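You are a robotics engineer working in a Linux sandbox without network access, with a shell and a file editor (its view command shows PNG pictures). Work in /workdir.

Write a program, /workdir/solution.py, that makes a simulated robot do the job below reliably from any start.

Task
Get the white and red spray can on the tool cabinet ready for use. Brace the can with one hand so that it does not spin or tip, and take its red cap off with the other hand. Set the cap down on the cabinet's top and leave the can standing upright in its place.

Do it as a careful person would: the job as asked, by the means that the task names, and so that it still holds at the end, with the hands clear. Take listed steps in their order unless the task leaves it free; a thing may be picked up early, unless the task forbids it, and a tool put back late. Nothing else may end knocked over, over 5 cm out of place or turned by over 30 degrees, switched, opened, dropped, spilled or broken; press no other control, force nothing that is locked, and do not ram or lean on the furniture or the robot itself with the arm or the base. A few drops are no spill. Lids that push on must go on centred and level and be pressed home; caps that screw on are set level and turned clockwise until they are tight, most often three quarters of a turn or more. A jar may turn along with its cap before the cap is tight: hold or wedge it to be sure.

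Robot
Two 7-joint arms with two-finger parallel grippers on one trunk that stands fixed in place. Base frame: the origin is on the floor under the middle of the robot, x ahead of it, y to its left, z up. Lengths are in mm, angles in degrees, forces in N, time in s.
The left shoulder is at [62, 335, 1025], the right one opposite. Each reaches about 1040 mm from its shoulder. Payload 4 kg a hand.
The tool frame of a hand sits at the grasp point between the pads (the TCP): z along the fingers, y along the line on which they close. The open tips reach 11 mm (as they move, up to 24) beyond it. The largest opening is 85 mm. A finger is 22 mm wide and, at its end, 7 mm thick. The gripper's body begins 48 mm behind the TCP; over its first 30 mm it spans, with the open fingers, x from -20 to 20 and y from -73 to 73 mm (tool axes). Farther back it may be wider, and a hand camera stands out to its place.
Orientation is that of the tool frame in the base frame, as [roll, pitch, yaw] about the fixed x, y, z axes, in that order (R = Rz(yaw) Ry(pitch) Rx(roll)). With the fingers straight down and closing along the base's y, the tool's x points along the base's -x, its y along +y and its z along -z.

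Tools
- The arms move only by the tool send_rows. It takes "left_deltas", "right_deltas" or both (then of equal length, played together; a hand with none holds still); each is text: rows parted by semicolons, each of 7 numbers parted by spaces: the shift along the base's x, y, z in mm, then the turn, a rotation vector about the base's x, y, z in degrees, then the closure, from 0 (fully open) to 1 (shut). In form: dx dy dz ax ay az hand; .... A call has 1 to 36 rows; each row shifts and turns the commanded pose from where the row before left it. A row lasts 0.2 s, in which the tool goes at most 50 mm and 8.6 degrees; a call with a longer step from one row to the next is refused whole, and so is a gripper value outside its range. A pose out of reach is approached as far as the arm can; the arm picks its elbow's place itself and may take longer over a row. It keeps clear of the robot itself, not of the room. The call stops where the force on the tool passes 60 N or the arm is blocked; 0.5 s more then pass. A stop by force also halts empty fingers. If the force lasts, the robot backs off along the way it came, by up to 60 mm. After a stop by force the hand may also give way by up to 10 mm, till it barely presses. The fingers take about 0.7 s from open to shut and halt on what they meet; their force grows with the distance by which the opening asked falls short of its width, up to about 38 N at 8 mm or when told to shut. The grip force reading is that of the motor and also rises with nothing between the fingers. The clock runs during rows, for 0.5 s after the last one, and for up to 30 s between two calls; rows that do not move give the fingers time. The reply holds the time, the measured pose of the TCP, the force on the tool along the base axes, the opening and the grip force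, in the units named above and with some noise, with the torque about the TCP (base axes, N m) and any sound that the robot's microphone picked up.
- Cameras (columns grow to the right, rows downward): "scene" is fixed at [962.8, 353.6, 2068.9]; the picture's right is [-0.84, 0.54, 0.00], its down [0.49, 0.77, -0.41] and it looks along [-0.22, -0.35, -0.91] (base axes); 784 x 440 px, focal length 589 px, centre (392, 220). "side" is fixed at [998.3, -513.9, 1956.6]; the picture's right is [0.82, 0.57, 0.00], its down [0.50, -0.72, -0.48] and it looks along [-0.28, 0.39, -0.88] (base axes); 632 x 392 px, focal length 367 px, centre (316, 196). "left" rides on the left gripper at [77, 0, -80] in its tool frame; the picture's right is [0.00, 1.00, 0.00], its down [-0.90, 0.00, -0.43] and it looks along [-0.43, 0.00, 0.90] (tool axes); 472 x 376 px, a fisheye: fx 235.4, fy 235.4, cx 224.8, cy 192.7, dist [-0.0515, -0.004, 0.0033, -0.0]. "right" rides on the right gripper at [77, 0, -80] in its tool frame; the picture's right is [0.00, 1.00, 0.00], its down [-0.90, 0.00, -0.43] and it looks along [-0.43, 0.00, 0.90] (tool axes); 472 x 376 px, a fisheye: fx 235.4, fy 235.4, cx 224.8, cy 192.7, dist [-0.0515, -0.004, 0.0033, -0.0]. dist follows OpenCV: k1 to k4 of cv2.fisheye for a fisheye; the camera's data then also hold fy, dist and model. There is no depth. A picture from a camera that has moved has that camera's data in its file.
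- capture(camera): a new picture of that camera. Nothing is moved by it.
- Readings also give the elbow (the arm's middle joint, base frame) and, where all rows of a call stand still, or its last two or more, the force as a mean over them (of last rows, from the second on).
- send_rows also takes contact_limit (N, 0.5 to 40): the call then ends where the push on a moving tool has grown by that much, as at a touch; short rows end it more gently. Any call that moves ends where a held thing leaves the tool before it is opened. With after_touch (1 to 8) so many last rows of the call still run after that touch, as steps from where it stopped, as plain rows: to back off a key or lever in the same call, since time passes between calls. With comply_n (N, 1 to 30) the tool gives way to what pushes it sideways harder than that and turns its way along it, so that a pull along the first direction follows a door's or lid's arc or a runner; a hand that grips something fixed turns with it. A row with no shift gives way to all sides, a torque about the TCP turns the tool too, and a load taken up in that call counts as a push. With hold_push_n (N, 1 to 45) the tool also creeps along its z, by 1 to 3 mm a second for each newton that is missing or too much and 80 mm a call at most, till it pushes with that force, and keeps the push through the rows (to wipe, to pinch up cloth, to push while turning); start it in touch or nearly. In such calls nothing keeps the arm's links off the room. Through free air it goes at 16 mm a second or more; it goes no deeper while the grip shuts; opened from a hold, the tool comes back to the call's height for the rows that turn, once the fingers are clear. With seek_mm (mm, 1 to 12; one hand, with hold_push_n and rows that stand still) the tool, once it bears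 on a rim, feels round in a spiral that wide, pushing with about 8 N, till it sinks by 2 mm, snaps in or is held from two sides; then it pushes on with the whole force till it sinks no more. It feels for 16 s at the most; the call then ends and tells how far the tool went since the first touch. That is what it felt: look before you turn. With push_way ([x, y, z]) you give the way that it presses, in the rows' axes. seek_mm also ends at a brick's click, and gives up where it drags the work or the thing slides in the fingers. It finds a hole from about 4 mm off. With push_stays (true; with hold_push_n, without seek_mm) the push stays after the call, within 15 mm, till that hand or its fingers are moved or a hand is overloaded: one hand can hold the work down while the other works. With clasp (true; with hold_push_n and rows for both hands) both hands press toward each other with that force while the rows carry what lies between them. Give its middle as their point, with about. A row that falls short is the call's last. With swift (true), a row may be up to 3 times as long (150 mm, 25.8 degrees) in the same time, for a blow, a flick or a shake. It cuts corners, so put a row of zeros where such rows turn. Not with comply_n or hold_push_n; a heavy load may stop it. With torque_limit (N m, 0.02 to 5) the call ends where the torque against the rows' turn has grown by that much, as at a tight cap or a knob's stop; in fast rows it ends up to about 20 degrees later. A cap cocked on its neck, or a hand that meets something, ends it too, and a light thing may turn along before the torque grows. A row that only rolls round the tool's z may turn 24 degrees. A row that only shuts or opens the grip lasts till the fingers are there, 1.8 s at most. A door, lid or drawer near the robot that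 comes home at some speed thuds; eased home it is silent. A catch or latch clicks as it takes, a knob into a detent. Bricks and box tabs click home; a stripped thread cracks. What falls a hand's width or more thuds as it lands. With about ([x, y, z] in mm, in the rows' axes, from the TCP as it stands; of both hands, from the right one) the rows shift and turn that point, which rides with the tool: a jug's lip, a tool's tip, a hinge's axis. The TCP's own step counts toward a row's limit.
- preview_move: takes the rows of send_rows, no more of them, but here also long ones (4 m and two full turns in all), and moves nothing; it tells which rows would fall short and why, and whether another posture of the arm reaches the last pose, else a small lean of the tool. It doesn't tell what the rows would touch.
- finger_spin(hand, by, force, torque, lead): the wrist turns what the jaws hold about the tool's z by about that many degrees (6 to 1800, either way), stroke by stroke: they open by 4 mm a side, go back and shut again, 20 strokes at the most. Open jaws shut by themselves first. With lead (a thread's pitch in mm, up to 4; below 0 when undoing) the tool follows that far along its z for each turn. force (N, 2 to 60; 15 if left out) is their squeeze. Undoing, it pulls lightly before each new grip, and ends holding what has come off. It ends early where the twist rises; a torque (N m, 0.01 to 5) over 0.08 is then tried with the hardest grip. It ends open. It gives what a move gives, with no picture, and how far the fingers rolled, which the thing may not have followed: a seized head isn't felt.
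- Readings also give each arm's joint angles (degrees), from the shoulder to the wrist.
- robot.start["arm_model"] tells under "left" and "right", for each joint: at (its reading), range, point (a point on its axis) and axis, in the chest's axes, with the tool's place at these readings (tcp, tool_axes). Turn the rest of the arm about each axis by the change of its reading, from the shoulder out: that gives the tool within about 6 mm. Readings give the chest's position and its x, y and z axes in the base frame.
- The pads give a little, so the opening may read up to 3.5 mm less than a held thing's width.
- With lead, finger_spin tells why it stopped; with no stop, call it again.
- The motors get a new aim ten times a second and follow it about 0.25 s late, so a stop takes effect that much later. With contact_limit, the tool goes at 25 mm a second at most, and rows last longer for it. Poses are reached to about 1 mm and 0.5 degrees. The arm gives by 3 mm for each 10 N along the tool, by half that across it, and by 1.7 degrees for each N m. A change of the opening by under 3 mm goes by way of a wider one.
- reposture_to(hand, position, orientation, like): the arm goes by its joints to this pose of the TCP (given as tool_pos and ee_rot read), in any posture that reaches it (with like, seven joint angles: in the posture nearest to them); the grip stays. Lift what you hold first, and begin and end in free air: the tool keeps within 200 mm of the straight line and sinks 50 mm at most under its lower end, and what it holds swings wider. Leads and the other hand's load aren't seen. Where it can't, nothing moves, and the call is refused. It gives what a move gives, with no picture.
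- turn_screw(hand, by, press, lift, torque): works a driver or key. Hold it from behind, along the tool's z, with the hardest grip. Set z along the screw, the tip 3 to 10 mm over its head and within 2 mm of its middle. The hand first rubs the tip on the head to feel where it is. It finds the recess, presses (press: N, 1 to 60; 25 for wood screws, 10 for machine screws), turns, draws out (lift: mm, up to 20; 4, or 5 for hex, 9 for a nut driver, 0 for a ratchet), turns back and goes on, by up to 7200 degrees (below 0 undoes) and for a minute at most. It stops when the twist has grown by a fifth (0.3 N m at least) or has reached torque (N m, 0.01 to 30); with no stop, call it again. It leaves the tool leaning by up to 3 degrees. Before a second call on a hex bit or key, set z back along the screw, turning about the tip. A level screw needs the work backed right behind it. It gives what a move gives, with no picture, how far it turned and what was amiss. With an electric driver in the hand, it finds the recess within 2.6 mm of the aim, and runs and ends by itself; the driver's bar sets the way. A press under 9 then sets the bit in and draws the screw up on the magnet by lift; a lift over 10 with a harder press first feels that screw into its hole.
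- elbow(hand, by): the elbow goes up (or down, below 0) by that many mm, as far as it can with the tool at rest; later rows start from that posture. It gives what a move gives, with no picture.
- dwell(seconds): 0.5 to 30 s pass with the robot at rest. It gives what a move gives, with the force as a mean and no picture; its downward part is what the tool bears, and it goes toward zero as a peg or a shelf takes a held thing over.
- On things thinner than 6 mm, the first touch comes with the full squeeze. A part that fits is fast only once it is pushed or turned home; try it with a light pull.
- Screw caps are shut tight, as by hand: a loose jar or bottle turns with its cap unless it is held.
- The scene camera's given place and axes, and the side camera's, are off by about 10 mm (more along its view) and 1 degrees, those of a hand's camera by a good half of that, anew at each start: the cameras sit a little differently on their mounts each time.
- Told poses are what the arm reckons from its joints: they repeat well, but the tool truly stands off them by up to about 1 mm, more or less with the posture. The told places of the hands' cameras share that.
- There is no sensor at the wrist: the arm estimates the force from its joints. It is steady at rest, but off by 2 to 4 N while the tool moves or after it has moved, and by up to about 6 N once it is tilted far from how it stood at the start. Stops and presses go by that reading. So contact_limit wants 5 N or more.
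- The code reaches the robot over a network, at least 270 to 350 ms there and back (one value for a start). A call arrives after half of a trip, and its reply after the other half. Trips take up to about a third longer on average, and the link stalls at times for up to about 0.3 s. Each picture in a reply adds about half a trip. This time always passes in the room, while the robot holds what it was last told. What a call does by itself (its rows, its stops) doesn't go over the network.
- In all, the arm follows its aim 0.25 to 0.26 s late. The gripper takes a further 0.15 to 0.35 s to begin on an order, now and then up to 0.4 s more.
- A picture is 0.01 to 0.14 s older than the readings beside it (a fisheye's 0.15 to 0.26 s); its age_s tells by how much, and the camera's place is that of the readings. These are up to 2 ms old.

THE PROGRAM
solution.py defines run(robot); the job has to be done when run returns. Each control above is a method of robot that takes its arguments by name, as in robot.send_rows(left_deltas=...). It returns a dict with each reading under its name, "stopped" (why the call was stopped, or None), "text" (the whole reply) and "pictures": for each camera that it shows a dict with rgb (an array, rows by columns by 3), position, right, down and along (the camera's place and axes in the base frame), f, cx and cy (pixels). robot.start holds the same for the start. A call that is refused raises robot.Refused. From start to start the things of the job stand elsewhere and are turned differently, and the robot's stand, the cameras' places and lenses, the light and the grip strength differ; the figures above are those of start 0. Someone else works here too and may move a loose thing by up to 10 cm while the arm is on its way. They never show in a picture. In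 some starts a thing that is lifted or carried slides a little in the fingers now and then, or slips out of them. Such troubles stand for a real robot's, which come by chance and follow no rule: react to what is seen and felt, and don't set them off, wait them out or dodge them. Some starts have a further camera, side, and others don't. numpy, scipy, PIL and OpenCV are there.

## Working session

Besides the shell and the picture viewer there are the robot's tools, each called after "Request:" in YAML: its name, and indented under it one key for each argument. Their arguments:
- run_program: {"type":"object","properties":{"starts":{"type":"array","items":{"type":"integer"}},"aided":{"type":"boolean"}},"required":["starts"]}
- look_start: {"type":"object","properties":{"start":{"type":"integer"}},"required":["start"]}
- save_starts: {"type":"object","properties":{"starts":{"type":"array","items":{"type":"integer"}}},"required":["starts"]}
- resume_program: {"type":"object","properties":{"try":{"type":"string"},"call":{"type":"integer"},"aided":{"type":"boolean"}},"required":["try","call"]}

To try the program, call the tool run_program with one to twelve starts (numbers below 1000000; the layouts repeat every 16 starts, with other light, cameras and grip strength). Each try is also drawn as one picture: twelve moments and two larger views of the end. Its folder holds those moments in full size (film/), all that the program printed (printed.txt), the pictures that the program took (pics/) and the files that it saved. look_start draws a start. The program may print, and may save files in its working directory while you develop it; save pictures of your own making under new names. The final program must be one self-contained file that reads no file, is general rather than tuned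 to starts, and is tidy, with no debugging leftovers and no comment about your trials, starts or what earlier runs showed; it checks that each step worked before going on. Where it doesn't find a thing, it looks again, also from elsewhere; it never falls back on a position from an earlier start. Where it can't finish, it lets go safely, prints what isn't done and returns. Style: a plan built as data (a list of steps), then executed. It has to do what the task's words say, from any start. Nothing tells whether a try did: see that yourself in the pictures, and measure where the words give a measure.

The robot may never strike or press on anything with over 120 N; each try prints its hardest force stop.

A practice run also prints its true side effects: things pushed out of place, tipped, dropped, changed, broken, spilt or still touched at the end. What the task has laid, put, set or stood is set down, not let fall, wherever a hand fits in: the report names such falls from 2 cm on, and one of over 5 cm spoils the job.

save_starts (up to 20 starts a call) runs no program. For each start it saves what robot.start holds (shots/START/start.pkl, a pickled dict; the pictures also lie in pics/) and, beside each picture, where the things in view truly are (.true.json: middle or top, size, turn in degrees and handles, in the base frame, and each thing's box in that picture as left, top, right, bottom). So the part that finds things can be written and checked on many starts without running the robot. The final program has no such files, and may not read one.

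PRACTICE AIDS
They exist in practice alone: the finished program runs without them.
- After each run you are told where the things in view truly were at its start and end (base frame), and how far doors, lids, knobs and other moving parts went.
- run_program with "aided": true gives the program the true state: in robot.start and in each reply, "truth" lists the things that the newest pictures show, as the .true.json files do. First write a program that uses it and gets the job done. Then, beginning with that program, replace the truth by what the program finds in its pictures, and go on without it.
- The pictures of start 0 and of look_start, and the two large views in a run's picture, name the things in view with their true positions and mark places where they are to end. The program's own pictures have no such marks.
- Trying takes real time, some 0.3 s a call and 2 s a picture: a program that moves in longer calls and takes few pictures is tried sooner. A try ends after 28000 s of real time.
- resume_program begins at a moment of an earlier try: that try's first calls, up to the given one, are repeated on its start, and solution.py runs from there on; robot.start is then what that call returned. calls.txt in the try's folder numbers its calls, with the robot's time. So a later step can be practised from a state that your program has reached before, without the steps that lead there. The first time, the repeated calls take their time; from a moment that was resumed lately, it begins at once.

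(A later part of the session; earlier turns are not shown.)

```bash
cd /workdir && ls && wc -l src/main.py && sed -n 1,480p src/main.py
```

```text
dev
old
pics
runs
shots
solution.py
src
start0
940 src/main.py
"""Uncap the spray can on the tool cabinet: one hand braces the can, the other pulls off the cap and sets it down.

Lengths are in mm, angles in degrees and forces in N. Places are given in the robot's base frame.
"""
from collections import namedtuple
from functools import lru_cache
from itertools import product

import cv2
import numpy as np
from scipy.optimize import least_squares
from scipy.spatial.distance import cdist
from scipy.spatial.transform import Rotation

HANDS = ("left", "right")
UP = np.array([0.0, 0.0, 1.0])

# The things.
RADIUS = 33                         # of the can and of its cap
CAP_HEIGHT = 46
CAP_FILLET = 4
CAP_SEAT = 153                      # from the can's foot up to the centre of its cap
BARE, CAPPED = 162, 176             # the can's height without and with the cap
RIM_SIZE = np.array([452, 672])     # the rim round the cabinet's top
RIM_HEIGHT = 8
CLUTTER_SIZE = (48, 70)             # radius and height kept free round anything else on the top
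SEARCH_HEIGHTS = (800, 1250)        # between which the cap is looked for

# The robot.
HAND_LENGTH = 310                   # from the wrist to the grasp point
WRIST_REACH = 722                   # from the shoulder to the wrist
FOREARM_RADIUS = 50
OPENING = 85
HAND_BOXES = np.array([             # opposite corners in the tool frame
    [(-11, -60, -27), (11, 60, 17)],        # fingers
    [(-14, -74, -95), (14, 74, -27)],       # their links
    [(-20, -56, -90), (20, 56, -30)],       # knuckles and palm
    [(-38, -38, -260), (38, 38, -85)],      # body
    [(-50, -50, -360), (50, 50, -260)],     # wrist
    [(38, -15, -117), (100, 15, -84)],      # camera
    [(30, -46, -172), (72, 46, -148)],      # sensor bar
    [(-55, -14, -120), (-30, 14, -84)],     # connector
], float)

# The way of working.
BRACE_WAY = ((130, 100), (80, 0), (0, 0))   # the stations of an approach: how far back, how far up
CAP_WAY = ((50, 70), (0, 0))
PICK_WAY = ((50, 170), *CAP_WAY)
HEADINGS = range(-90, 91, 3)
BRACE_HEIGHTS = (69, 92)
CAP_PITCHES = range(30, 56, 5)      # steep enough for the hand to clear the top when it sets the cap down
LIFT = 45                           # takes the cap clear of the nozzle
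SQUEEZE = 11                        # by how much the opening asked falls short of the width of what is held
CLEARANCE = 8
ROUNDS = 10


class Trouble(Exception):
    """A step did not go as planned."""


# ---------------------------------------------------------------- geometry

class Pose(namedtuple("Pose", "position axes")):
    def raised(self, by):
        return Pose(self.position + by * UP, self.axes)


def unit(vector):
    return vector / np.linalg.norm(vector)


def bearing(start, end):
    return np.degrees(np.arctan2(end[1] - start[1], end[0] - start[0]))


def hand_axes(heading, pitch, roll=0):
    """The tool's axes with its camera on top and its fingers pointing `pitch` below the horizon."""
    return Rotation.from_euler("ZYZ", [heading, 90 + pitch, 180 + roll], degrees=True).as_matrix()


def wrist(pose):
    return pose.position - HAND_LENGTH * pose.axes[:, 2]


def turn_between(start, end):
    return Rotation.from_matrix(end.axes @ start.axes.T).as_rotvec(degrees=True)


def path(stations, pace):
    """Poses along straight lines from the first station on, at most `pace` mm and 6 degrees apart."""
    poses = []
    for start, end in zip(stations, stations[1:]):
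        shift, turn = end.position - start.position, turn_between(start, end)
        count = int(max(np.linalg.norm(shift) / pace, np.linalg.norm(turn) / 6)) + 1
        for part in np.arange(1, count + 1) / count:
            axes = Rotation.from_rotvec(part * turn, degrees=True).as_matrix() @ start.axes
            poses.append(Pose(start.position + part * shift, axes))
    return poses


class Grasp(namedtuple("Grasp", "hand heading pitch height short")):
    """A hold on something round and upright: `height` above its foot, and `short` of its axis."""

    def pose(self, foot, back=0, up=0):
        axes = hand_axes(self.heading, self.pitch)
        return Pose(foot + (self.height + up) * UP - (self.short + back) * np.cross(UP, axes[:, 1]), axes)

    def stations(self, foot, way):
        return [self.pose(foot, *station) for station in way]


def column(foot, radius, height):
    """Points that outline an upright cylinder."""
    ring = [(radius * np.cos(a), radius * np.sin(a)) for a in np.radians(np.arange(0, 360, 30))]
    return foot + [(x, y, z) for x, y in ring + [(0, 0)] for z in np.linspace(0, height, int(height / 20) + 2)]


def lattice(low, high):
    return list(product(*(np.linspace(a, b, int((b - a) / 26) + 2) for a, b in zip(low, high))))


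HAND_POINTS = np.vstack([lattice(*box) for box in HAND_BOXES])


def hand_points(pose):
    return pose.position + HAND_POINTS @ pose.axes.T


def hand_gap(pose, points):
    """The distance between a hand and the nearest of the points."""
    local = ((points - pose.position) @ pose.axes)[:, None]
    outside = np.maximum(np.maximum(HAND_BOXES[:, 0] - local, local - HAND_BOXES[:, 1]), 0)
    return np.sqrt((outside ** 2).sum(axis=-1).min(initial=1e6))


class Arm:
    """The kinematics of one arm, from the model that the robot gives."""

    def __init__(self, start, hand):
        model, chest, axes = start["arm_model"][hand], np.array(start["chest position"]), np.array(start["chest axes"])
        self.zero, self.limits = np.array(model["at"]), np.array(model["range"]) + [5, -5]
        self.points = chest + model["point"] @ axes
        self.axes = np.array([unit(axis) for axis in model["axis"] @ axes])
        self.tool = Pose(chest + model["tcp"] @ axes, Rotation.from_matrix((model["tool_axes"] @ axes).T).as_matrix())
        self.shoulder = self.points[1]

    def forward(self, joints):
        """The tool's pose, and a point and the axis of each joint."""
        turn, shift, points, axes = np.eye(3), np.zeros(3), [], []
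        for point, axis, angle in zip(self.points, self.axes, np.radians(joints - self.zero)):
            points.append(turn @ point + shift)
            axes.append(turn @ axis)
            turn = turn @ cv2.Rodrigues(axis * angle)[0]
            shift = points[-1] - turn @ point
        return Pose(turn @ self.tool.position + shift, turn @ self.tool.axes), np.array(points), np.array(axes)

    def solve(self, pose, joints, free=np.ones(7)):
        """The posture that the free joints come to on their way to a pose, and by how much it falls short."""
        for _ in range(30):
            tool, points, axes = self.forward(joints)
            miss = np.r_[pose.position - tool.position, HAND_LENGTH * cv2.Rodrigues(pose.axes @ tool.axes.T)[0].ravel()]
            short = np.linalg.norm(miss)
            if short < 0.5:
                break
            jacobian = np.vstack([np.cross(axes, tool.position - points).T, HAND_LENGTH * axes.T]) * free
            change = jacobian.T @ np.linalg.solve(jacobian @ jacobian.T + (25 + 5 * short) * np.eye(6), miss)
            joints = np.clip(joints + np.degrees(change) / max(1, 3 * np.abs(change).max()), *self.limits.T)
        return joints, short

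    def forearm(self, joints):
        """Points from the elbow to the wrist."""
        points = self.forward(joints)[1]
        return np.linspace(points[3], points[5], 8)

    def body(self, joints):
        """Points that outline the hand and the forearm."""
        tube = self.forearm(joints)[:-1, None] + FOREARM_RADIUS * np.vstack([np.eye(3), -np.eye(3)])
        return np.vstack([hand_points(self.forward(joints)[0]), *tube])

    def spare_reach(self, pose):
        return WRIST_REACH - np.linalg.norm(wrist(pose) - self.shoulder)

    def lookout(self, target, roll=0):
        """A pose high in front of the shoulder from which the hand's camera faces the target."""
        place = self.shoulder * [1, 0.925, 1] + [360, 0, 445]
        axes = hand_axes(np.clip(bearing(place, target), -50, 50), 40, roll)
        return Pose(place + HAND_LENGTH * axes[:, 2], axes)

    def elbow_up(self, pose):
        """The posture for a pose in which the upper arm is not twisted and the elbow stands on top."""
        return self.solve(pose, np.array([0, 10, 0, 75, 0, 45, 0.0]), free=np.arange(7) != 2)[0]


# ---------------------------------------------------------------- seeing

Sighting = namedtuple("Sighting", "centre axis share")     # of the cap; share: how much of the outline it explains


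class View:
    """A picture and its camera. `error` is the camera's mounting error: shift, then turn, in its own axes."""

    def __init__(self, picture, error=np.zeros(6)):
        axes = np.column_stack([picture["right"], picture["down"], picture["along"]])
        self.picture = picture
        self.origin = np.array(picture["position"]) + axes @ error[:3]
        self.axes = axes @ Rotation.from_rotvec(error[3:6]).as_matrix()
        self.focal = np.array([picture["f"], picture.get("fy", picture["f"])])
        self.centre = np.array([picture["cx"], picture["cy"]])
        self.angles = np.linspace(0, 1.5, 600)
        if picture.get("model") == "fisheye":
            self.radii = self.angles * np.polyval([*picture["dist"][::-1], 1], self.angles ** 2)
        else:
            self.radii = np.tan(self.angles)

    def image(self, blur):
        return cv2.GaussianBlur(self.picture["rgb"].astype(np.float32), (0, 0), blur)

    def pixels(self, points):
        local = (points - self.origin) @ self.axes
        off = np.linalg.norm(local[..., :2], axis=-1) + 1e-9
        radius = np.interp(np.arctan2(off, local[..., 2]), self.angles, self.radii, right=99)
        return self.centre + self.focal * local[..., :2] * (radius / off)[..., None]

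    def rays(self, pixels):
        flat = (pixels - self.centre) / self.focal
        radius = np.linalg.norm(flat, axis=-1, keepdims=True) + 1e-9
        angle = np.interp(radius, self.radii, self.angles)
        return np.concatenate([flat / radius * np.sin(angle), np.cos(angle)], axis=-1) @ self.axes.T

    def at_height(self, pixels, height):
        rays = self.rays(pixels)
        return self.origin + rays * (height - self.origin[2]) / np.minimum(rays[..., 2:], -1e-3)

    def colours(self, points):
        """The colours seen at a two-dimensional array of points; NaN outside the picture."""
        uv = self.pixels(points).astype(np.float32)
        return cv2.remap(self.image(0.6), uv[..., 0], uv[..., 1], cv2.INTER_LINEAR, borderValue=(np.nan,) * 3)


def red_outlines(view):
    """The outlines of the red patches, in pixels, traced where the redness has fallen to half."""
    zoom = 3
    red, green, blue = cv2.split(cv2.resize(view.image(0.6), None, fx=zoom, fy=zoom, interpolation=cv2.INTER_CUBIC))
    redness = red - np.maximum(green, blue) - np.maximum(green - blue, 0)
    near = np.ones((4 * zoom + 1,) * 2, np.uint8)
    core = cv2.dilate((redness > 0.35 * red + 5).astype(np.uint8), near)
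    above_half = (redness > 0.5 * cv2.dilate(redness, near)) & (redness > 0.12 * red + 4)
    contours, _ = cv2.findContours(core & (above_half | (redness > 0.55 * red + 5)), cv2.RETR_EXTERNAL,
                                   cv2.CHAIN_APPROX_NONE)
    large = [c for c in contours if cv2.contourArea(c) > 90 * zoom ** 2]
    return [(c[:: max(1, len(c) // 90), 0] + 0.5) / zoom - 0.5 for c in large]


def cap_misfit(view, rays, centre, axis):
    """By how many pixels each ray misses the outline of a cap with this centre and axis."""
    offset = view.origin - centre
    depths = -(rays @ offset)[:, None] + np.linspace(-42, 42, 57)
    points = offset + rays[:, None] * depths[..., None]
    along = points @ axis
    across = np.sqrt(np.maximum((points ** 2).sum(-1) - along ** 2, 0))
    fillet = np.where(along > 0, CAP_FILLET, 1.0)
    radial, axial = across - RADIUS + fillet, np.abs(along) - CAP_HEIGHT / 2 + fillet
    gap = np.hypot(np.maximum(radial, 0), np.maximum(axial, 0)) + np.minimum(np.maximum(radial, axial), 0)
    return (gap - fillet).min(axis=1) * view.focal[0] / np.linalg.norm(offset)


def fit_cap(view, outline, heading=None):
    """The cap that best explains an outline: upright, or else lying with its axis near the heading."""
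    def axis(values):
        return UP if heading is None else np.array([np.cos(values[3] / RADIUS), np.sin(values[3] / RADIUS), 0])

    rays = view.rays(outline)
    middle = unit(rays.mean(axis=0))
    values = view.origin + middle * RADIUS / np.linalg.norm(np.cross(rays, middle), axis=1).mean()
    if heading is not None:
        values = np.r_[values, RADIUS * np.radians(heading)]
    for scale in (3.0, 0.5):
        fit = least_squares(lambda v: cap_misfit(view, rays, v[:3], axis(v)), values, loss="cauchy", f_scale=scale,
                            diff_step=1e-4, max_nfev=25)
        values = fit.x
    tolerance = max(1.0, 0.5 * view.focal[0] / np.linalg.norm(values[:3] - view.origin))
    return Sighting(values[:3], axis(values), np.mean(np.abs(fit.fun) < tolerance))


def find_cap(view, lowest, highest, may_lie=False):
    """The best sighting of the cap in front of the robot and between two heights, or None."""
    headings = (None, 45, 135, 225, 315) if may_lie else (None,)
    fits = [fit_cap(view, outline, heading) for outline in red_outlines(view) for heading in headings]
    fits = [fit for fit in fits if fit.share > 0.6 and lowest < fit.centre[2] < highest
            and fit.centre[0] > 400 and np.linalg.norm(fit.centre[:2]) < 1400]
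    return max(fits, key=lambda fit: fit.share + 0.1 * fit.axis[2], default=None)


def find_top(views, foot):
    """The middle of the cabinet's top on which the can stands, told by its bluish rim."""
    cell = 4
    xs, ys = (foot[i] + np.arange(-RIM_SIZE[i] - 40, RIM_SIZE[i] + 41, cell) for i in (0, 1))
    grid = np.dstack(np.broadcast_arrays(xs[:, None], ys, foot[2] + RIM_HEIGHT))
    half = RIM_SIZE // (2 * cell)
    score = np.zeros(grid.shape[:2])
    for view in views:
        colour = np.log(view.colours(grid) + 8)
        tint = colour[..., 2] - colour[..., 0]
        for axis, window in enumerate([(2 * half[1], 1), (1, 2 * half[0])]):
            ridge = tint - np.maximum(np.roll(tint, 4, axis), np.roll(tint, -4, axis))
            line = cv2.blur(np.nan_to_num(np.clip(ridge, 0, 0.15)), window)
            score += np.roll(line, half[axis], axis) + np.roll(line, -half[axis], axis)
    score[(np.abs(grid - foot)[..., :2] > RIM_SIZE / 2 - RADIUS + 10).any(axis=-1)] = 0
    return grid[np.unravel_index(score.argmax(), score.shape)] - RIM_HEIGHT * UP


def find_clutter(view, top):
    """The feet of the other things on the top, told by their blue parts."""
    image = np.log(view.image(1.0) + 12)
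    tint = image[..., 2] - image[..., :2].mean(axis=-1)
    _, _, stats, centres = cv2.connectedComponentsWithStats((tint > np.median(tint) + 0.48).astype(np.uint8))
    faces = view.at_height(centres[1:][stats[1:, cv2.CC_STAT_AREA] > 30], top[2] + CLUTTER_SIZE[1] / 2)
    feet = [np.r_[face[:2] + 12 * unit(face[:2] - view.origin[:2]), top[2]] for face in faces]
    return [foot for foot in feet if (np.abs(foot - top)[:2] < RIM_SIZE / 2).all()]


def can_stands(view, foot, top):
    """Whether the can's white label is seen where it would be on the upright can."""
    label = view.colours(foot + np.arange(55, 105, 5)[:, None, None] * UP)
    mat = view.colours(top + np.array([list(product(range(-150, 151, 30), range(-270, 271, 30), [0]))]))
    return np.mean(label.min(axis=-1) > 1.5 * np.nanmedian(mat.min(axis=-1))) > 0.6


class Tracker:
    """A Kalman filter for the cap's centre and, per hand camera, its mounting error and how it widens outlines."""

    SLOTS = {"left": slice(3, 10), "right": slice(10, 17)}

    def __init__(self):
        camera = [4.5, 4.5, 6] + [np.radians(0.4)] * 3 + [0.5]
        self.state = np.zeros(17)
        self.spread = np.diag(np.r_[0, 0, 0, camera, camera] ** 2)

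    @property
    def centre(self):
        return self.state[:3].copy()

    def view(self, hand, picture):
        return View(picture, self.state[self.SLOTS[hand]])

    def doubt(self):
        return np.sqrt(self.spread.diagonal()[:3].max())

    def restart(self, centre):
        """Forget where the cap was, but not what is known of the cameras."""
        self.state[:3] = centre
        self.spread[:3] = self.spread[:, :3] = 0
        self.spread[:3, :3] = np.eye(3) * 50 ** 2

    def loosen(self, shift):
        """Allow for the cap having been nudged sideways by about so much."""
        self.spread[:2, :2] += np.eye(2) * shift ** 2

    def update(self, hand, view, centre):
        """Take in a sighting of the cap, unless it contradicts the earlier ones. Tells whether it was taken."""
        def looks(seen_by, point):
            return np.r_[seen_by.pixels(point), view.focal[0] * RADIUS / np.linalg.norm(point - seen_by.origin)]

        def expected(state):
            error = state[self.SLOTS[hand]]
            return looks(View(view.picture, error), state[:3]) + [0, 0, error[6]]

        seen = looks(view, centre)
        noise = np.eye(3) * (0.5 ** 2 + (0.6 * seen[2] / RADIUS) ** 2)
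        state = self.state
        for _ in range(3):
            guess = expected(state)
            slope = np.column_stack([(expected(state + step) - guess) / 1e-4 for step in 1e-4 * np.eye(len(state))])
            surprise = seen - guess - slope @ (self.state - state)
            weight = np.linalg.inv(slope @ self.spread @ slope.T + noise)
            gain = self.spread @ slope.T @ weight
            state = self.state + gain @ surprise
        if surprise @ weight @ surprise > 5 ** 2:
            return False
        self.state, self.spread = state, self.spread - gain @ slope @ self.spread
        return True


# ---------------------------------------------------------------- choosing grasps and places

class Place(namedtuple("Place", "cost grasp foot")):
    """A spot for the cap, and the grasp with which it arrives there."""

    def above(self, height):
        down = self.grasp.pose(self.foot)
        return down.raised(height - down.position[2])


def worry(margin, wanted):
    """The cost of a margin that is smaller than wanted; endless where there is none."""
    return np.inf if margin <= 0 else (1 - min(margin / wanted, 1)) ** 2


@lru_cache(maxsize=None)
def gap_between_hands(angle, height, pitch):
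    """How near the hand that goes for the cap comes to the bracing one, with their headings `angle` apart."""
    brace = brace_grasp(None, 0, height).pose(np.zeros(3))
    poses = [cap_grasp(None, angle, pitch).pose(np.zeros(3), *np.multiply(CAP_WAY[0], part)) for part in (0, 0.4, 1)]
    return min(min(hand_gap(pose, hand_points(brace)), hand_gap(brace, hand_points(pose))) for pose in poses)


def brace_grasp(hand, heading, height):
    return Grasp(hand, heading, pitch=1, height=height, short=4)


def cap_grasp(hand, heading, pitch):
    return Grasp(hand, heading, pitch, height=CAP_SEAT + 5, short=0)


def loose_cap(grasp):
    """A grasp on the seated cap, with its height measured from the cap's own edge."""
    return grasp._replace(height=grasp.height - CAP_SEAT + CAP_HEIGHT / 2)


def other(hand):
    return "left" if hand == "right" else "right"


class Planner:
    """Tries out grasps and ways on a model of the arms and of what stands round them.

    `joints` holds a posture for each hand. The methods that try a way return the postures after it, or None.
    """

    def __init__(self, arms, lookouts, top, can, clutter):
        self.arms, self.lookouts, self.top, self.can, self.others = arms, lookouts, top, can, clutter
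        self.clutter = np.vstack([np.empty((0, 3))] + [column(foot, *CLUTTER_SIZE) for foot in clutter])
        self.left_limit = top[1] + RIM_SIZE[1] / 2 + 35     # for elbows and wrists, as a wall stands beside the cabinet

    def margin(self, foot):
        """How far a place lies inside the top's rim."""
        return min(RIM_SIZE / 2 - np.abs(foot - self.top)[:2])

    def obstacles(self, joints, hand, can_height):
        can = [column(self.can, RADIUS, can_height)] if can_height else []
        return np.vstack([self.arms[other(hand)].body(joints[other(hand)]), self.clutter, *can])

    def follow(self, joints, hand, stations, can_height, hold=None):
        """Try a way past a can of this height (0 where it is to be touched), perhaps with something in the hand."""
        if joints is None:
            return None
        arm, posture, points = self.arms[hand], joints[hand], self.obstacles(joints, hand, can_height)
        for pose in path([arm.forward(posture)[0], *stations], 25):
            posture, short = arm.solve(pose, posture)
            forearm = arm.forearm(posture)
            gap = min(hand_gap(pose, points), cdist(forearm, points).min() - FOREARM_RADIUS)
            if hold:
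                abreast = points[points[:, 2] > pose.position[2] - hold.height - CLEARANCE]
                gap = min(gap, cdist(abreast[:, :2], [pose.position[:2]]).min() - RADIUS)
            elbow_low = forearm[0, 2] < self.top[2] + 100
            if short > 1 or gap < CLEARANCE or elbow_low or forearm[:, 1].max() > self.left_limit:
                return None
        return {**joints, hand: posture}

    def approach(self, joints, grasp, way):
        """Try a way to the can or to the cap on it."""
        *stations, last = grasp.stations(self.can, way)
        return self.follow(self.follow(joints, grasp.hand, stations, CAPPED), grasp.hand, [last], 0)

    def unbrace(self, joints, brace):
        _, first, *stations = brace.stations(self.can, BRACE_WAY[::-1])
        joints = self.follow(joints, brace.hand, [first], 0)
        return self.follow(joints, brace.hand, [*stations, self.lookouts[brace.hand]], CAPPED)

    def rate(self, grasps, foot, way):
        """The grasps that their own arm can make, each with a cost for how awkward it is, the best first."""
        rated = []
        for grasp in grasps:
            arm, poses = self.arms[grasp.hand], grasp.stations(foot, way)
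            cost = worry(min(map(arm.spare_reach, poses)), 30)
            cost += worry(self.left_limit - max(wrist(pose)[1] for pose in poses), 50)
            if cost < np.inf:
                cost += worry(min(hand_gap(pose, self.clutter) for pose in poses) - CLEARANCE, 30)
            if cost < np.inf:
```

```bash
cd /workdir && sed -n 480,1000p src/main.py; cat dev/harness.py dev/build.sh
```

```text
            if cost < np.inf:
                rated.append((cost + ((grasp.heading - bearing(arm.shoulder, foot)) / 100) ** 2, grasp))
        return sorted(rated)

    def braces(self, hand, foot):
        return self.rate([brace_grasp(hand, *choice) for choice in product(HEADINGS, BRACE_HEIGHTS)], foot, BRACE_WAY)

    def pairs(self, foot):
        """Pairs of a grasp that braces a can and one that pulls off its cap, with their costs, the best first."""
        pairs = []
        for hand in HANDS:
            takes = [cap_grasp(other(hand), *choice) for choice in product(HEADINGS, CAP_PITCHES)]
            takes = self.rate(takes, foot, [*CAP_WAY, (0, LIFT)])
            for (brace_cost, brace), (take_cost, take) in product(self.braces(hand, foot), takes):
                angle = (take.heading - brace.heading) * (1 if hand == "left" else -1)
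                if angle > 0:
                    crowding = 2 * worry(gap_between_hands(angle, brace.height, take.pitch) - CLEARANCE, 18)
                    liking = abs(take.pitch - 35) / 100 + (max(BRACE_HEIGHTS) - brace.height) / 500
                    pairs.append((brace_cost + take_cost + crowding + liking, brace, take))
        return sorted(pair for pair in pairs if pair[0] < np.inf)

    def uncapping(self, joints):
        """The two grasps, and whether the bracing hand should make room before the cap is set down; or None."""
        braced = lru_cache(maxsize=None)(lambda brace: self.approach(joints, brace, BRACE_WAY))
        for _, brace, take in self.pairs(self.can)[:200]:
            gripped = self.approach(braced(brace), take, CAP_WAY)
            lifted = self.follow(gripped, take.hand, [take.pose(self.can, up=LIFT)], 0)
            beside, instead = (self.place(state, loose_cap(take)) for state in (lifted, self.unbrace(lifted, brace)))
            if beside or instead:
                return brace, take, not beside or (bool(instead) and instead.cost + 0.25 < beside.cost)
        return None

    def place(self, joints, hold):
        """Where the held cap is best set down: near by, well inside the rim and away from other things; or None."""
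        if joints is None:
            return None
        hand, arm, places = hold.hand, self.arms[hold.hand], []
        start, points = arm.forward(joints[hand])[0].position, self.obstacles(joints, hand, BARE)
        for shift in product(range(-220, 221, 20), repeat=2):
            foot = np.r_[start[:2] + shift, self.top[2]]
            cost = 2 * worry(self.margin(foot) - 60, 120) + worry(cdist([foot], [self.can, *self.others]).min() - 110, 40)
            places += [Place(cost + np.hypot(*shift) / 250 + abs(turn) / 100, hold._replace(heading=hold.heading + turn), foot)
                       for turn in range(-45, 46, 15) if cost < np.inf]
        for place in sorted(places, key=lambda place: place.cost):
            down, high = place.grasp.stations(place.foot, [(0, 0), (0, CAPPED)])
            if arm.spare_reach(high) > 10 and hand_gap(down, points) > 20:
                carried = self.follow(joints, hand, [place.above(start[2]), down], BARE, hold)
                if self.follow(carried, hand, [high, self.lookouts[hand]], BARE):
                    return place
        return None

    def picking(self, joints, foot, axis):
        """A grasp for the cap where it stands or lies on the top, or None. A lying cap is taken end on."""
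        lying = axis[2] < 0.5
        grasps = [Grasp(*choice, height=RADIUS + 3 if lying else CAP_HEIGHT / 2 + 5, short=0)
                  for choice in product(HANDS, HEADINGS, CAP_PITCHES[1:])]
        grasps = [grasp for grasp in grasps if abs(grasp.pose(foot).axes[:, 1] @ axis) < 0.1]
        for _, grasp in self.rate(grasps, foot, PICK_WAY):
            fingertips = grasp.pose(foot).position + np.outer([-55, 55], grasp.pose(foot).axes[:, 1])
            if min(map(self.margin, fingertips)) > 15 and self.follow(joints, grasp.hand, grasp.stations(foot, PICK_WAY), BARE):
                return grasp
        return None

    def shifting(self, joints, destination):
        """A grasp with which one hand can take the can to the destination without turning it, or None."""
        after = Planner(self.arms, self.lookouts, self.top, destination, self.others)
        for _, grasp in sorted(self.braces("left", self.can) + self.braces("right", self.can)):
            gripped = self.approach(joints, grasp, BRACE_WAY)
            if after.unbrace(self.follow(gripped, grasp.hand, [grasp.pose(destination)], 0, grasp), grasp):
                return grasp
        return None

    def nearer_places(self):
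        """Places for a can that is hard to get at, where both hands can work on it easily, the nearest first."""
        for distance, heading in product((60, 100, 140, 180), (180, -155, 155, -130, 130)):
            foot = self.can + distance * hand_axes(heading, 0)[:, 2]
            if self.margin(foot) > 70 and any(cost < 1.5 for cost, _, _ in self.pairs(foot)):
                yield foot


# ---------------------------------------------------------------- acting

class Job:
    """What is known of the things, and the actions from which the plans are built."""

    def __init__(self, robot):
        self.robot, self.readings = robot, robot.start
        self.arms = {hand: Arm(robot.start, hand) for hand in HANDS}
        self.closure = dict.fromkeys(HANDS, 0)
        self.aims = {}                                  # the commanded poses, as far as they are known
        self.lookouts = {}
        self.trails = {hand: [] for hand in HANDS}      # the way back to each hand's lookout, its end first
        self.tracker = Tracker()
        self.pictures, self.sightings = [], []          # of the latest survey
        self.top = self.can = None                      # the middle of the cabinet's top; the can's foot
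        self.home = None                                # where the can belongs, while it stands elsewhere
        self.clutter = []
        self.hold = None                                # the grasp on the loose cap
        self.spot = None                                # where the cap is to go
        self.cap_on_can = True
        self.cap_set_down = False
        self.done = False

    def pose(self, hand):
        axes = Rotation.from_euler("xyz", self.readings[f"{hand}_ee_rot"], degrees=True).as_matrix()
        return Pose(np.array(self.readings[f"{hand}_tool_pos"]), axes)

    def joints(self):
        return {hand: np.array(self.readings[f"{hand}_joint angles"]) for hand in HANDS}

    def planner(self, *kept_free):
        return Planner(self.arms, self.lookouts, self.top, self.can, [*self.clutter, *kept_free])

    def cap_foot(self):
        return np.r_[self.tracker.centre[:2], self.top[2]]

    def picture(self, camera):
        return self.robot.capture(camera=camera)["pictures"][camera]

    def view(self, hand):
        return self.tracker.view(hand, self.picture(hand))

    # Moving.

    def send(self, hand, stations=(), pace=35, **options):
        """Move a hand through the stations and let it settle. Returns why it was stopped, if it was."""
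        poses = [self.aims.pop(hand, None) or self.pose(hand)]
        poses += path([*poses, *stations], pace)
        poses += poses[-1:] * 2
        rows = [" ".join(f"{value:.3f}" for value in (*b.position - a.position, *turn_between(a, b), self.closure[hand]))
                for a, b in zip(poses, poses[1:])]
        for first in range(0, len(rows), 36):
            self.readings = self.robot.send_rows(**{f"{hand}_deltas": "; ".join(rows[first:first + 36])}, **options)
            if self.readings["stopped"]:
                break
        else:
            self.aims[hand] = poses[-1]
        if self.hold and self.hold.hand == hand and not self.grips(hand):
            self.hold = None
            raise Trouble("the cap has slipped out of the fingers")
        return self.readings["stopped"]

    def move(self, hand, stations, **options):
        stopped = self.send(hand, stations, **options)
        if stopped or np.linalg.norm(self.pose(hand).position - stations[-1].position) > 7:
            raise Trouble(f"the {hand} hand did not arrive ({stopped or 'it fell short'})")

    def touch_down(self, hand, height):
        """Go gently down until the load is borne, at about this height of the hand.

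        A touch higher up may be noise in the force: it counts only when it comes again at once.
        """
        start = self.pose(hand)
        goal = start._replace(position=np.r_[start.position[:2], height])
        if start.position[2] > height + 30:
            self.send(hand, [goal.raised(15)], pace=5, contact_limit=8)
        for _ in range(5):
            before = self.pose(hand).position[2]
            touched = self.send(hand, [goal.raised(-12)], pace=1.5, contact_limit=6)
            after = self.pose(hand).position[2]
            if after < height + 4 or (touched and before - after < 2):
                break
        return after - height

    def withdraw(self, hand):
        """Go back to the lookout, the first stretch slowly."""
        trail = self.trails[hand]
        for count, pace in ((1, 15), (len(trail), 35)):
            if trail:
                self.move(hand, trail[::-1][:count], pace=pace)
                del trail[-count:]

    def grips(self, hand):
        return abs(self.readings[f"{hand}_grip_width"] - 2 * RADIUS + 2) < 5

    def close(self, hand):
        self.closure[hand] = 1 - (2 * RADIUS - SQUEEZE) / OPENING
        self.send(hand)
        self.tracker.loosen(2)
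        if not self.grips(hand):
            self.send(hand)
        if not self.grips(hand):
            raise Trouble(f"the {hand} hand has no proper hold")

    def open(self, hand):
        self.closure[hand] = 0
        for _ in range(3):
            if self.readings[f"{hand}_grip_width"] > OPENING - 3:
                return
            self.send(hand)
        raise Trouble(f"the {hand} hand does not open")

    # Looking.

    def rough_target(self, turn):
        """Where to aim the hand cameras: at the cap as a fixed camera sees it, or else ahead, left or right."""
        for camera in ("scene", "side"):
            if camera in self.robot.start["pictures"]:
                sighting = find_cap(View(self.picture(camera)), *SEARCH_HEIGHTS, may_lie=not self.cap_on_can)
                if sighting:
                    return sighting.centre
        return np.array([850, (0, 300, -300)[turn % 3], 1000])

    def man_lookout(self, hand, target):
        arm = self.arms[hand]
        pose = self.lookouts[hand] = arm.lookout(target)
        orientation = Rotation.from_matrix(pose.axes).as_euler("xyz", degrees=True)
        try:
            self.readings = self.robot.reposture_to(hand=hand, position=pose.position.tolist(),
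                                                    orientation=orientation.tolist(), like=arm.elbow_up(pose).tolist())
            self.aims.pop(hand, None)
        except self.robot.Refused:
            self.move(hand, [pose])
        self.pictures, self.sightings = [], []

    def sight(self, hand, target, roll):
        """Take a picture with the hand rolled. Different rolls show the camera's mounting error."""
        self.move(hand, [self.arms[hand].lookout(target, roll)])
        view = self.view(hand)
        self.pictures.append((hand, view.picture))
        sighting = find_cap(view, *SEARCH_HEIGHTS, may_lie=not self.cap_on_can)
        if sighting:
            if not (self.sightings and self.tracker.update(hand, view, sighting.centre)):
                self.sightings = []
                self.tracker.restart(sighting.centre)
                self.tracker.update(hand, view, sighting.centre)
            self.sightings.append(sighting)

    def draw_map(self):
        if len(self.sightings) < 2 or self.tracker.doubt() > 3.5:
            raise Trouble("the cap is not seen well enough")
        views = [self.tracker.view(*shot) for shot in self.pictures]
        self.cap_on_can = self.top is None or self.tracker.centre[2] > self.top[2] + CAP_SEAT - CAP_HEIGHT
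        if self.cap_on_can:
            self.can = self.tracker.centre - CAP_SEAT * UP
        if self.top is None:
            self.top = find_top(views, self.can)
        self.clutter = [foot for view in views[2::3] for foot in find_clutter(view, self.top)]

    def watch(self, hand):
        """Make sure that the cap is still where it was, by this hand's camera or else by the other's."""
        height = self.tracker.centre[2]
        for camera in (hand, other(hand)):
            view = self.view(camera)
            sighting = find_cap(view, height - 30, height + 30, may_lie=not self.cap_on_can)
            if sighting and self.tracker.update(camera, view, sighting.centre):
                if self.cap_on_can:
                    self.can = self.tracker.centre - CAP_SEAT * UP
                return
        raise Trouble("the cap is no longer seen where it was")

    def check_hold(self, hand):
        """See whether the cap has slid down in the fingers, and lift it by as much."""
        pose = self.pose(hand)
        height = pose.position[2] - self.hold.height + CAP_HEIGHT / 2
        sighting = find_cap(self.view(hand), height - 30, height + 10)
        slide = height - sighting.centre[2] if sighting else 0
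        if slide > 5:
            self.hold = self.hold._replace(height=self.hold.height + slide)
            self.send(hand, [pose.raised(slide)], pace=10)
        elif not self.grips(hand):
            self.send(hand)

    def inspect(self):
        """Check that the cap rests on the top and that the can stands. That ends the job if the can is at home."""
        views = [self.view(hand) for hand in HANDS]
        caps = [find_cap(view, self.top[2] - 20, self.top[2] + 70, may_lie=True) for view in views]
        if not any(cap and self.planner().margin(cap.centre) > 0 for cap in caps):
            raise Trouble("the cap is not seen on the cabinet's top")
        if not any(can_stands(view, self.can, self.top) for view in views):
            raise Trouble("the can is not seen standing in its place")
        self.done = self.home is None

    # Handling.

    def reach(self, grasp, station, of_can=True):
        """Go to a station of the approach. The last stretch is made slowly and ends at a touch."""
        self.trails[grasp.hand].append(self.pose(grasp.hand))
        care = {} if any(station) else {"pace": 5, "contact_limit": 12}
        self.move(grasp.hand, [grasp.pose(self.can if of_can else self.cap_foot(), *station)], **care)

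    def pull(self, grasp):
        """Draw the cap straight up off the can, which must stay in the bracing hand."""
        self.cap_on_can = self.cap_set_down = False
        self.move(grasp.hand, [grasp.pose(self.can, up=LIFT)], pace=3)
        if not self.grips(grasp.hand):
            raise Trouble("the cap has slipped out of the fingers")
        self.hold = loose_cap(grasp)
        self.trails[grasp.hand] = [self.lookouts[grasp.hand]]
        if not self.grips(other(grasp.hand)):
            raise Trouble("the bracing hand has lost the can")

    def lift(self, grasp):
        self.hold = grasp
        self.move(grasp.hand, [grasp.pose(self.cap_foot(), up=25)], pace=10)

    def carry(self, hand):
        """Choose a free spot and take the cap over it."""
        way_home = [] if self.home is None else np.linspace(self.can, self.home, 4)[1:]
        place = self.planner(*way_home).place(self.joints(), self.hold)
        if place is None:
            raise Trouble("there is no free place for the cap")
        self.trails[hand] = [self.lookouts[hand], self.pose(hand)._replace(
            position=np.r_[self.pose(hand).position[:2], self.top[2] + CAPPED + self.hold.height])]
        self.hold, self.spot = place.grasp, place.foot
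        self.move(hand, [place.above(self.pose(hand).position[2])], pace=20)
        self.trails[hand][-1] = self.hold.pose(self.spot, up=CAPPED)

    def lower(self, hand):
        """Set the cap on its spot. From where empty fingers could meet a fallen cap, it feels its way."""
        down = self.hold.pose(self.spot)
        if self.pose(hand).position[2] > down.position[2] + 90:
            self.move(hand, [down.raised(70)], pace=20)
        if self.touch_down(hand, down.position[2]) > 20:
            self.clutter.append(self.spot)
            self.send(hand, self.trails[hand][-1:], pace=15)
            raise Trouble("something is in the way of the cap")
        self.hold, self.cap_set_down = None, True

    def put_off(self, hand):
        """Set the cap on whatever is below it."""
        self.touch_down(hand, self.top[2] + self.hold.height)
        self.hold = None

    def shift(self, grasp, destination):
        """Take the can to another place, just off the top. It is at home again after the second time."""
        self.home = self.can if self.home is None else self.home
        try:
            self.move(grasp.hand, [grasp.pose(foot, up=4) for foot in (self.can, destination)], pace=10)
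            self.touch_down(grasp.hand, grasp.pose(destination).position[2])
        finally:
            self.can = self.can + (self.pose(grasp.hand).position - grasp.pose(self.can).position) * [1, 1, 0]
            self.trails[grasp.hand][1:] = grasp.stations(self.can, BRACE_WAY[:-1])
        if np.linalg.norm(self.can - self.home) < 10:
            self.home = None

    def left_undone(self):
        tasks = [("take the cap off", self.cap_on_can), ("set the cap down", not self.cap_set_down),
                 ("put the can back", self.home is not None), ("see that the cap and the can stand as they should", True)]
        return ", ".join(task for task, undone in tasks if undone)


# ---------------------------------------------------------------- the plans

Step = namedtuple("Step", "action arguments")


def step(action, *arguments):
    return Step(action, arguments)


def survey_plan(target):
    return [
        *(step(Job.man_lookout, hand, target) for hand in HANDS),
        *(step(Job.sight, hand, target, roll) for hand in HANDS for roll in (-40, 40, 0)),
        step(Job.draw_map),
    ]


def leaving_plan(hand):
    return [step(Job.open, hand), step(Job.withdraw, hand)]


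def bracing_plan(grasp, capped=True):
    """Take hold of the can. As long as it wears its cap, it is looked at again from every station."""
    plan = []
    for station, watcher in zip(BRACE_WAY, (grasp.hand, grasp.hand, other(grasp.hand))):
        plan += [step(Job.reach, grasp, station)] + [step(Job.watch, watcher)] * capped
    return plan + [step(Job.close, grasp.hand)]


def setting_down_plan(hand):
    return [step(Job.check_hold, hand), step(Job.carry, hand), step(Job.lower, hand), *leaving_plan(hand)]


def uncapping_plan(brace, take, make_room):
    set_down, unbrace = setting_down_plan(take.hand), leaving_plan(brace.hand)
    return [
        *bracing_plan(brace),
        step(Job.reach, take, CAP_WAY[0]),
        step(Job.watch, take.hand),
        step(Job.reach, take, CAP_WAY[1]),
        step(Job.close, take.hand),
        step(Job.pull, take),
        *(unbrace + set_down if make_room else set_down + unbrace),
        step(Job.inspect),
    ]


def picking_up_plan(grasp):
    return [
        step(Job.reach, grasp, PICK_WAY[0], False),
        step(Job.reach, grasp, PICK_WAY[1], False),
        step(Job.watch, grasp.hand),
        step(Job.reach, grasp, PICK_WAY[2], False),
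        step(Job.close, grasp.hand),
        step(Job.lift, grasp),
        *setting_down_plan(grasp.hand),
        step(Job.inspect),
    ]


def shifting_plan(grasp, destination, capped):
    return [*bracing_plan(grasp, capped), step(Job.shift, grasp, destination), *leaving_plan(grasp.hand)]


def work_plan(job):
    """The plan for what the survey has shown."""
    joints, planner = job.joints(), job.planner()
    if job.cap_on_can:
        if grasps := planner.uncapping(joints):
            return uncapping_plan(*grasps)
        for place in planner.nearer_places():
            if grasp := planner.shifting(joints, place):
                return shifting_plan(grasp, place, capped=True)
        raise Trouble("the two hands can't both get at the can")
    if not job.cap_set_down:
        if grasp := planner.picking(joints, job.cap_foot(), max(job.sightings, key=lambda seen: seen.share).axis):
            return picking_up_plan(grasp)
        print("The cap can't be picked up again and stays where it has fallen.")
    if job.home is None:
        return [step(Job.inspect)]
    if grasp := job.planner(job.cap_foot()).shifting(joints, job.home):
        return [*shifting_plan(grasp, job.home, capped=False), step(Job.inspect)]
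    raise Trouble("the can can't be taken back to its place")


def recovery_plans(job):
    """Plans that leave both hands empty at their lookouts. Each is chosen when the one before it has ended."""
    if job.hold:
        yield leaving_plan(other(job.hold.hand))
    if job.hold:
        yield setting_down_plan(job.hold.hand)
    if job.hold:
        yield [step(Job.put_off, job.hold.hand)]
        job.hold = None
    for hand in sorted(HANDS, key=lambda hand: -job.pose(hand).position[2]):
        yield leaving_plan(hand)


def execute(job, plan):
    """Carry out a plan step by step, and tell whether it went through."""
    try:
        for action, arguments in plan():
            action(job, *arguments)
    except (Trouble, job.robot.Refused) as trouble:
        print(f"Trouble: {trouble}.")
        return False
    return True


def run(robot):
    job = Job(robot)
    for turn in range(ROUNDS):
        if not (execute(job, lambda: survey_plan(job.rough_target(turn))) and execute(job, lambda: work_plan(job))):
            for plan in recovery_plans(job):
                execute(job, lambda: plan)
        if job.done or any(job.trails.values()):
            break
    print("Done: the cap rests on the cabinet's top and the can stands in its place." if job.done
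          else f"Not done: {job.left_undone()}.")


# ================= DEV HARNESS (not part of the final program) =================
import time as _time, pickle as _pickle, traceback as _tb
_run, _execute = run, execute
np.set_printoptions(precision=1, suppress=True, linewidth=220)
class _Spy:
    def __init__(s, robot):
        s.r = robot; s.start = robot.start; s.Refused = robot.Refused; s.f = open('log.txt', 'w'); s.n = 0; s.truth = {}; s.notes = []
        s.see(robot.start)
    def w(s, *a): print(*a, file=s.f, flush=True)
    def see(s, r):
        for t in r.get('truth') or []:
            k = t['name'][:4]
            if k in ('pene', 'lid', 'tape', 'tool'):
                c = np.array(t.get('centre', t.get('top'))); old = s.truth.get(k)
                if old is None or np.abs(old[0] - c).max() > 0.5 or old[1] != t.get('tilt'):
                    s.w('      TRUTH', k, c, 'tilt', t.get('tilt'), 'yaw', t.get('yaw'))
                    if old is not None and k in ('pene', 'tape') and np.abs(old[0] - c).max() > 6: s.notes.append(f'{k} moved {c - old[0]}')
                s.truth[k] = (c, t.get('tilt'))
    def __getattr__(s, name):
        def call(**k):
            try: r = getattr(s.r, name)(**k)
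            except s.Refused as e:
                s.n += 1; s.w('   REFUSED', name, e); s.notes.append('refused ' + name); raise
            s.n += 1
            h = k.get('hand') or ('left' if 'left_deltas' in k else 'right')
            if name == 'capture': s.w(f'   #{s.n} capture', k['camera'])
            else:
                extra = [l for l in r['text'].split('\n') if not l.startswith(('left_', 'right_', 'chest', 'clock', 'left joints', 'right joints')) and l.strip()]
                s.w(f'   #{s.n} {name} {h} t={r["clock"]}', np.array(r[h + '_tool_pos']), 'F', r[h + '_ft_force'], 'w', r[h + '_grip_width'], r[h + '_finger_force'], 'q', np.array(r[h + '_joint angles']).round().astype(int), 'el', np.array(r[h + '_elbow']).round().astype(int), 'STOP ' + r['stopped'] if r['stopped'] else '', extra or '')
            s.see(r); return r
        return call
def _wrap(action):
    def go(job, *args):
        name = action.__name__; job.robot.w(name, *args)
        HOOK(job, name, args)
        try: action(job, *args)
        except Trouble as e: job.robot.w('TROUBLE', e); raise
        T = job.robot.truth
        if name in ('draw_map', 'watch'):
            job.robot.w('   est', job.tracker.centre, 'doubt %.1f' % job.tracker.doubt(), 'ERR', job.tracker.centre - T['lid'][0] if 'lid' in T else None)
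        if name == 'draw_map':
            job.robot.w('   top', job.top, 'TOPERR', job.top - T['tool'][0] if 'tool' in T else None, 'clutter', job.clutter, 'cams', job.tracker.state[[3, 4, 5, 10, 11, 12]])
        if name == 'check_hold': job.robot.w('   hold', job.hold)
    return go
def HOOK(job, name, args): pass
def execute(job, plan):
    return _execute(job, lambda: [Step(_wrap(a), b) for a, b in plan()])
_find, _update = find_cap, Tracker.update
def run(robot):
    global find_cap
    spy = _Spy(robot)
    def find_cap(view, *a, **k):
        c = _find(view, *a, **k); spy.w('      find_cap', c); return c
    def update(self, *a):
        ok = _update(self, *a)
        if not ok: spy.w('      REJECTED'); spy.notes.append('rej')
        return ok
    Tracker.update = update
    try: _run(spy)
    except Exception: spy.w(_tb.format_exc()); raise
    finally: print('notes', spy.notes)
#!/bin/bash
cd /workdir
if [ "$1" = final ]; then cp src/main.py solution.py; else cat src/main.py dev/harness.py > solution.py; fi
python3 -c "import ast;ast.parse(open('solution.py').read())" && wc -l solution.py
```

```bash
cd /workdir && dev/build.sh && cat dev/sum.py && ls runs | tail -5
```

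```text
1003 solution.py
import sys,glob,re,numpy as np
np.set_printoptions(precision=1,suppress=True,linewidth=200)
for d in sorted(glob.glob(f'/workdir/runs/{sys.argv[1]}_start*'),key=lambda x:int(x.split('start')[-1])):
    try: L=open(d+'/log.txt').read().split('\n')
    except FileNotFoundError: continue
    errs=[np.array(l.split('ERR [')[1].rstrip(']').split(),float) for l in L if ' ERR [' in l]
    top=[l.split('TOPERR ')[1].split(' clutter')[0] for l in L if 'TOPERR' in l]
    F=[np.abs(eval(l.split(' F ')[1].split(' w ')[0])).max() for l in L if ' F [' in l]
    print(d.split('/')[-1],'L',int(d.split('start')[-1])%16,'maxerr',np.abs(errs).max(0) if errs else None,'top',top[:1],'Fmax',max(F),'pop',sum('pop' in l for l in L),'rej',sum('REJECTED' in l for l in L),'none',sum('find_cap None' in l for l in L),[l for l in L if l.startswith('TROUBLE') or 'REFUSED' in l],[l[-80:] for l in L if 'leant' in l or 'thud' in l])
011_start41
011_start43
011_start44
011_start45
011_start46
```

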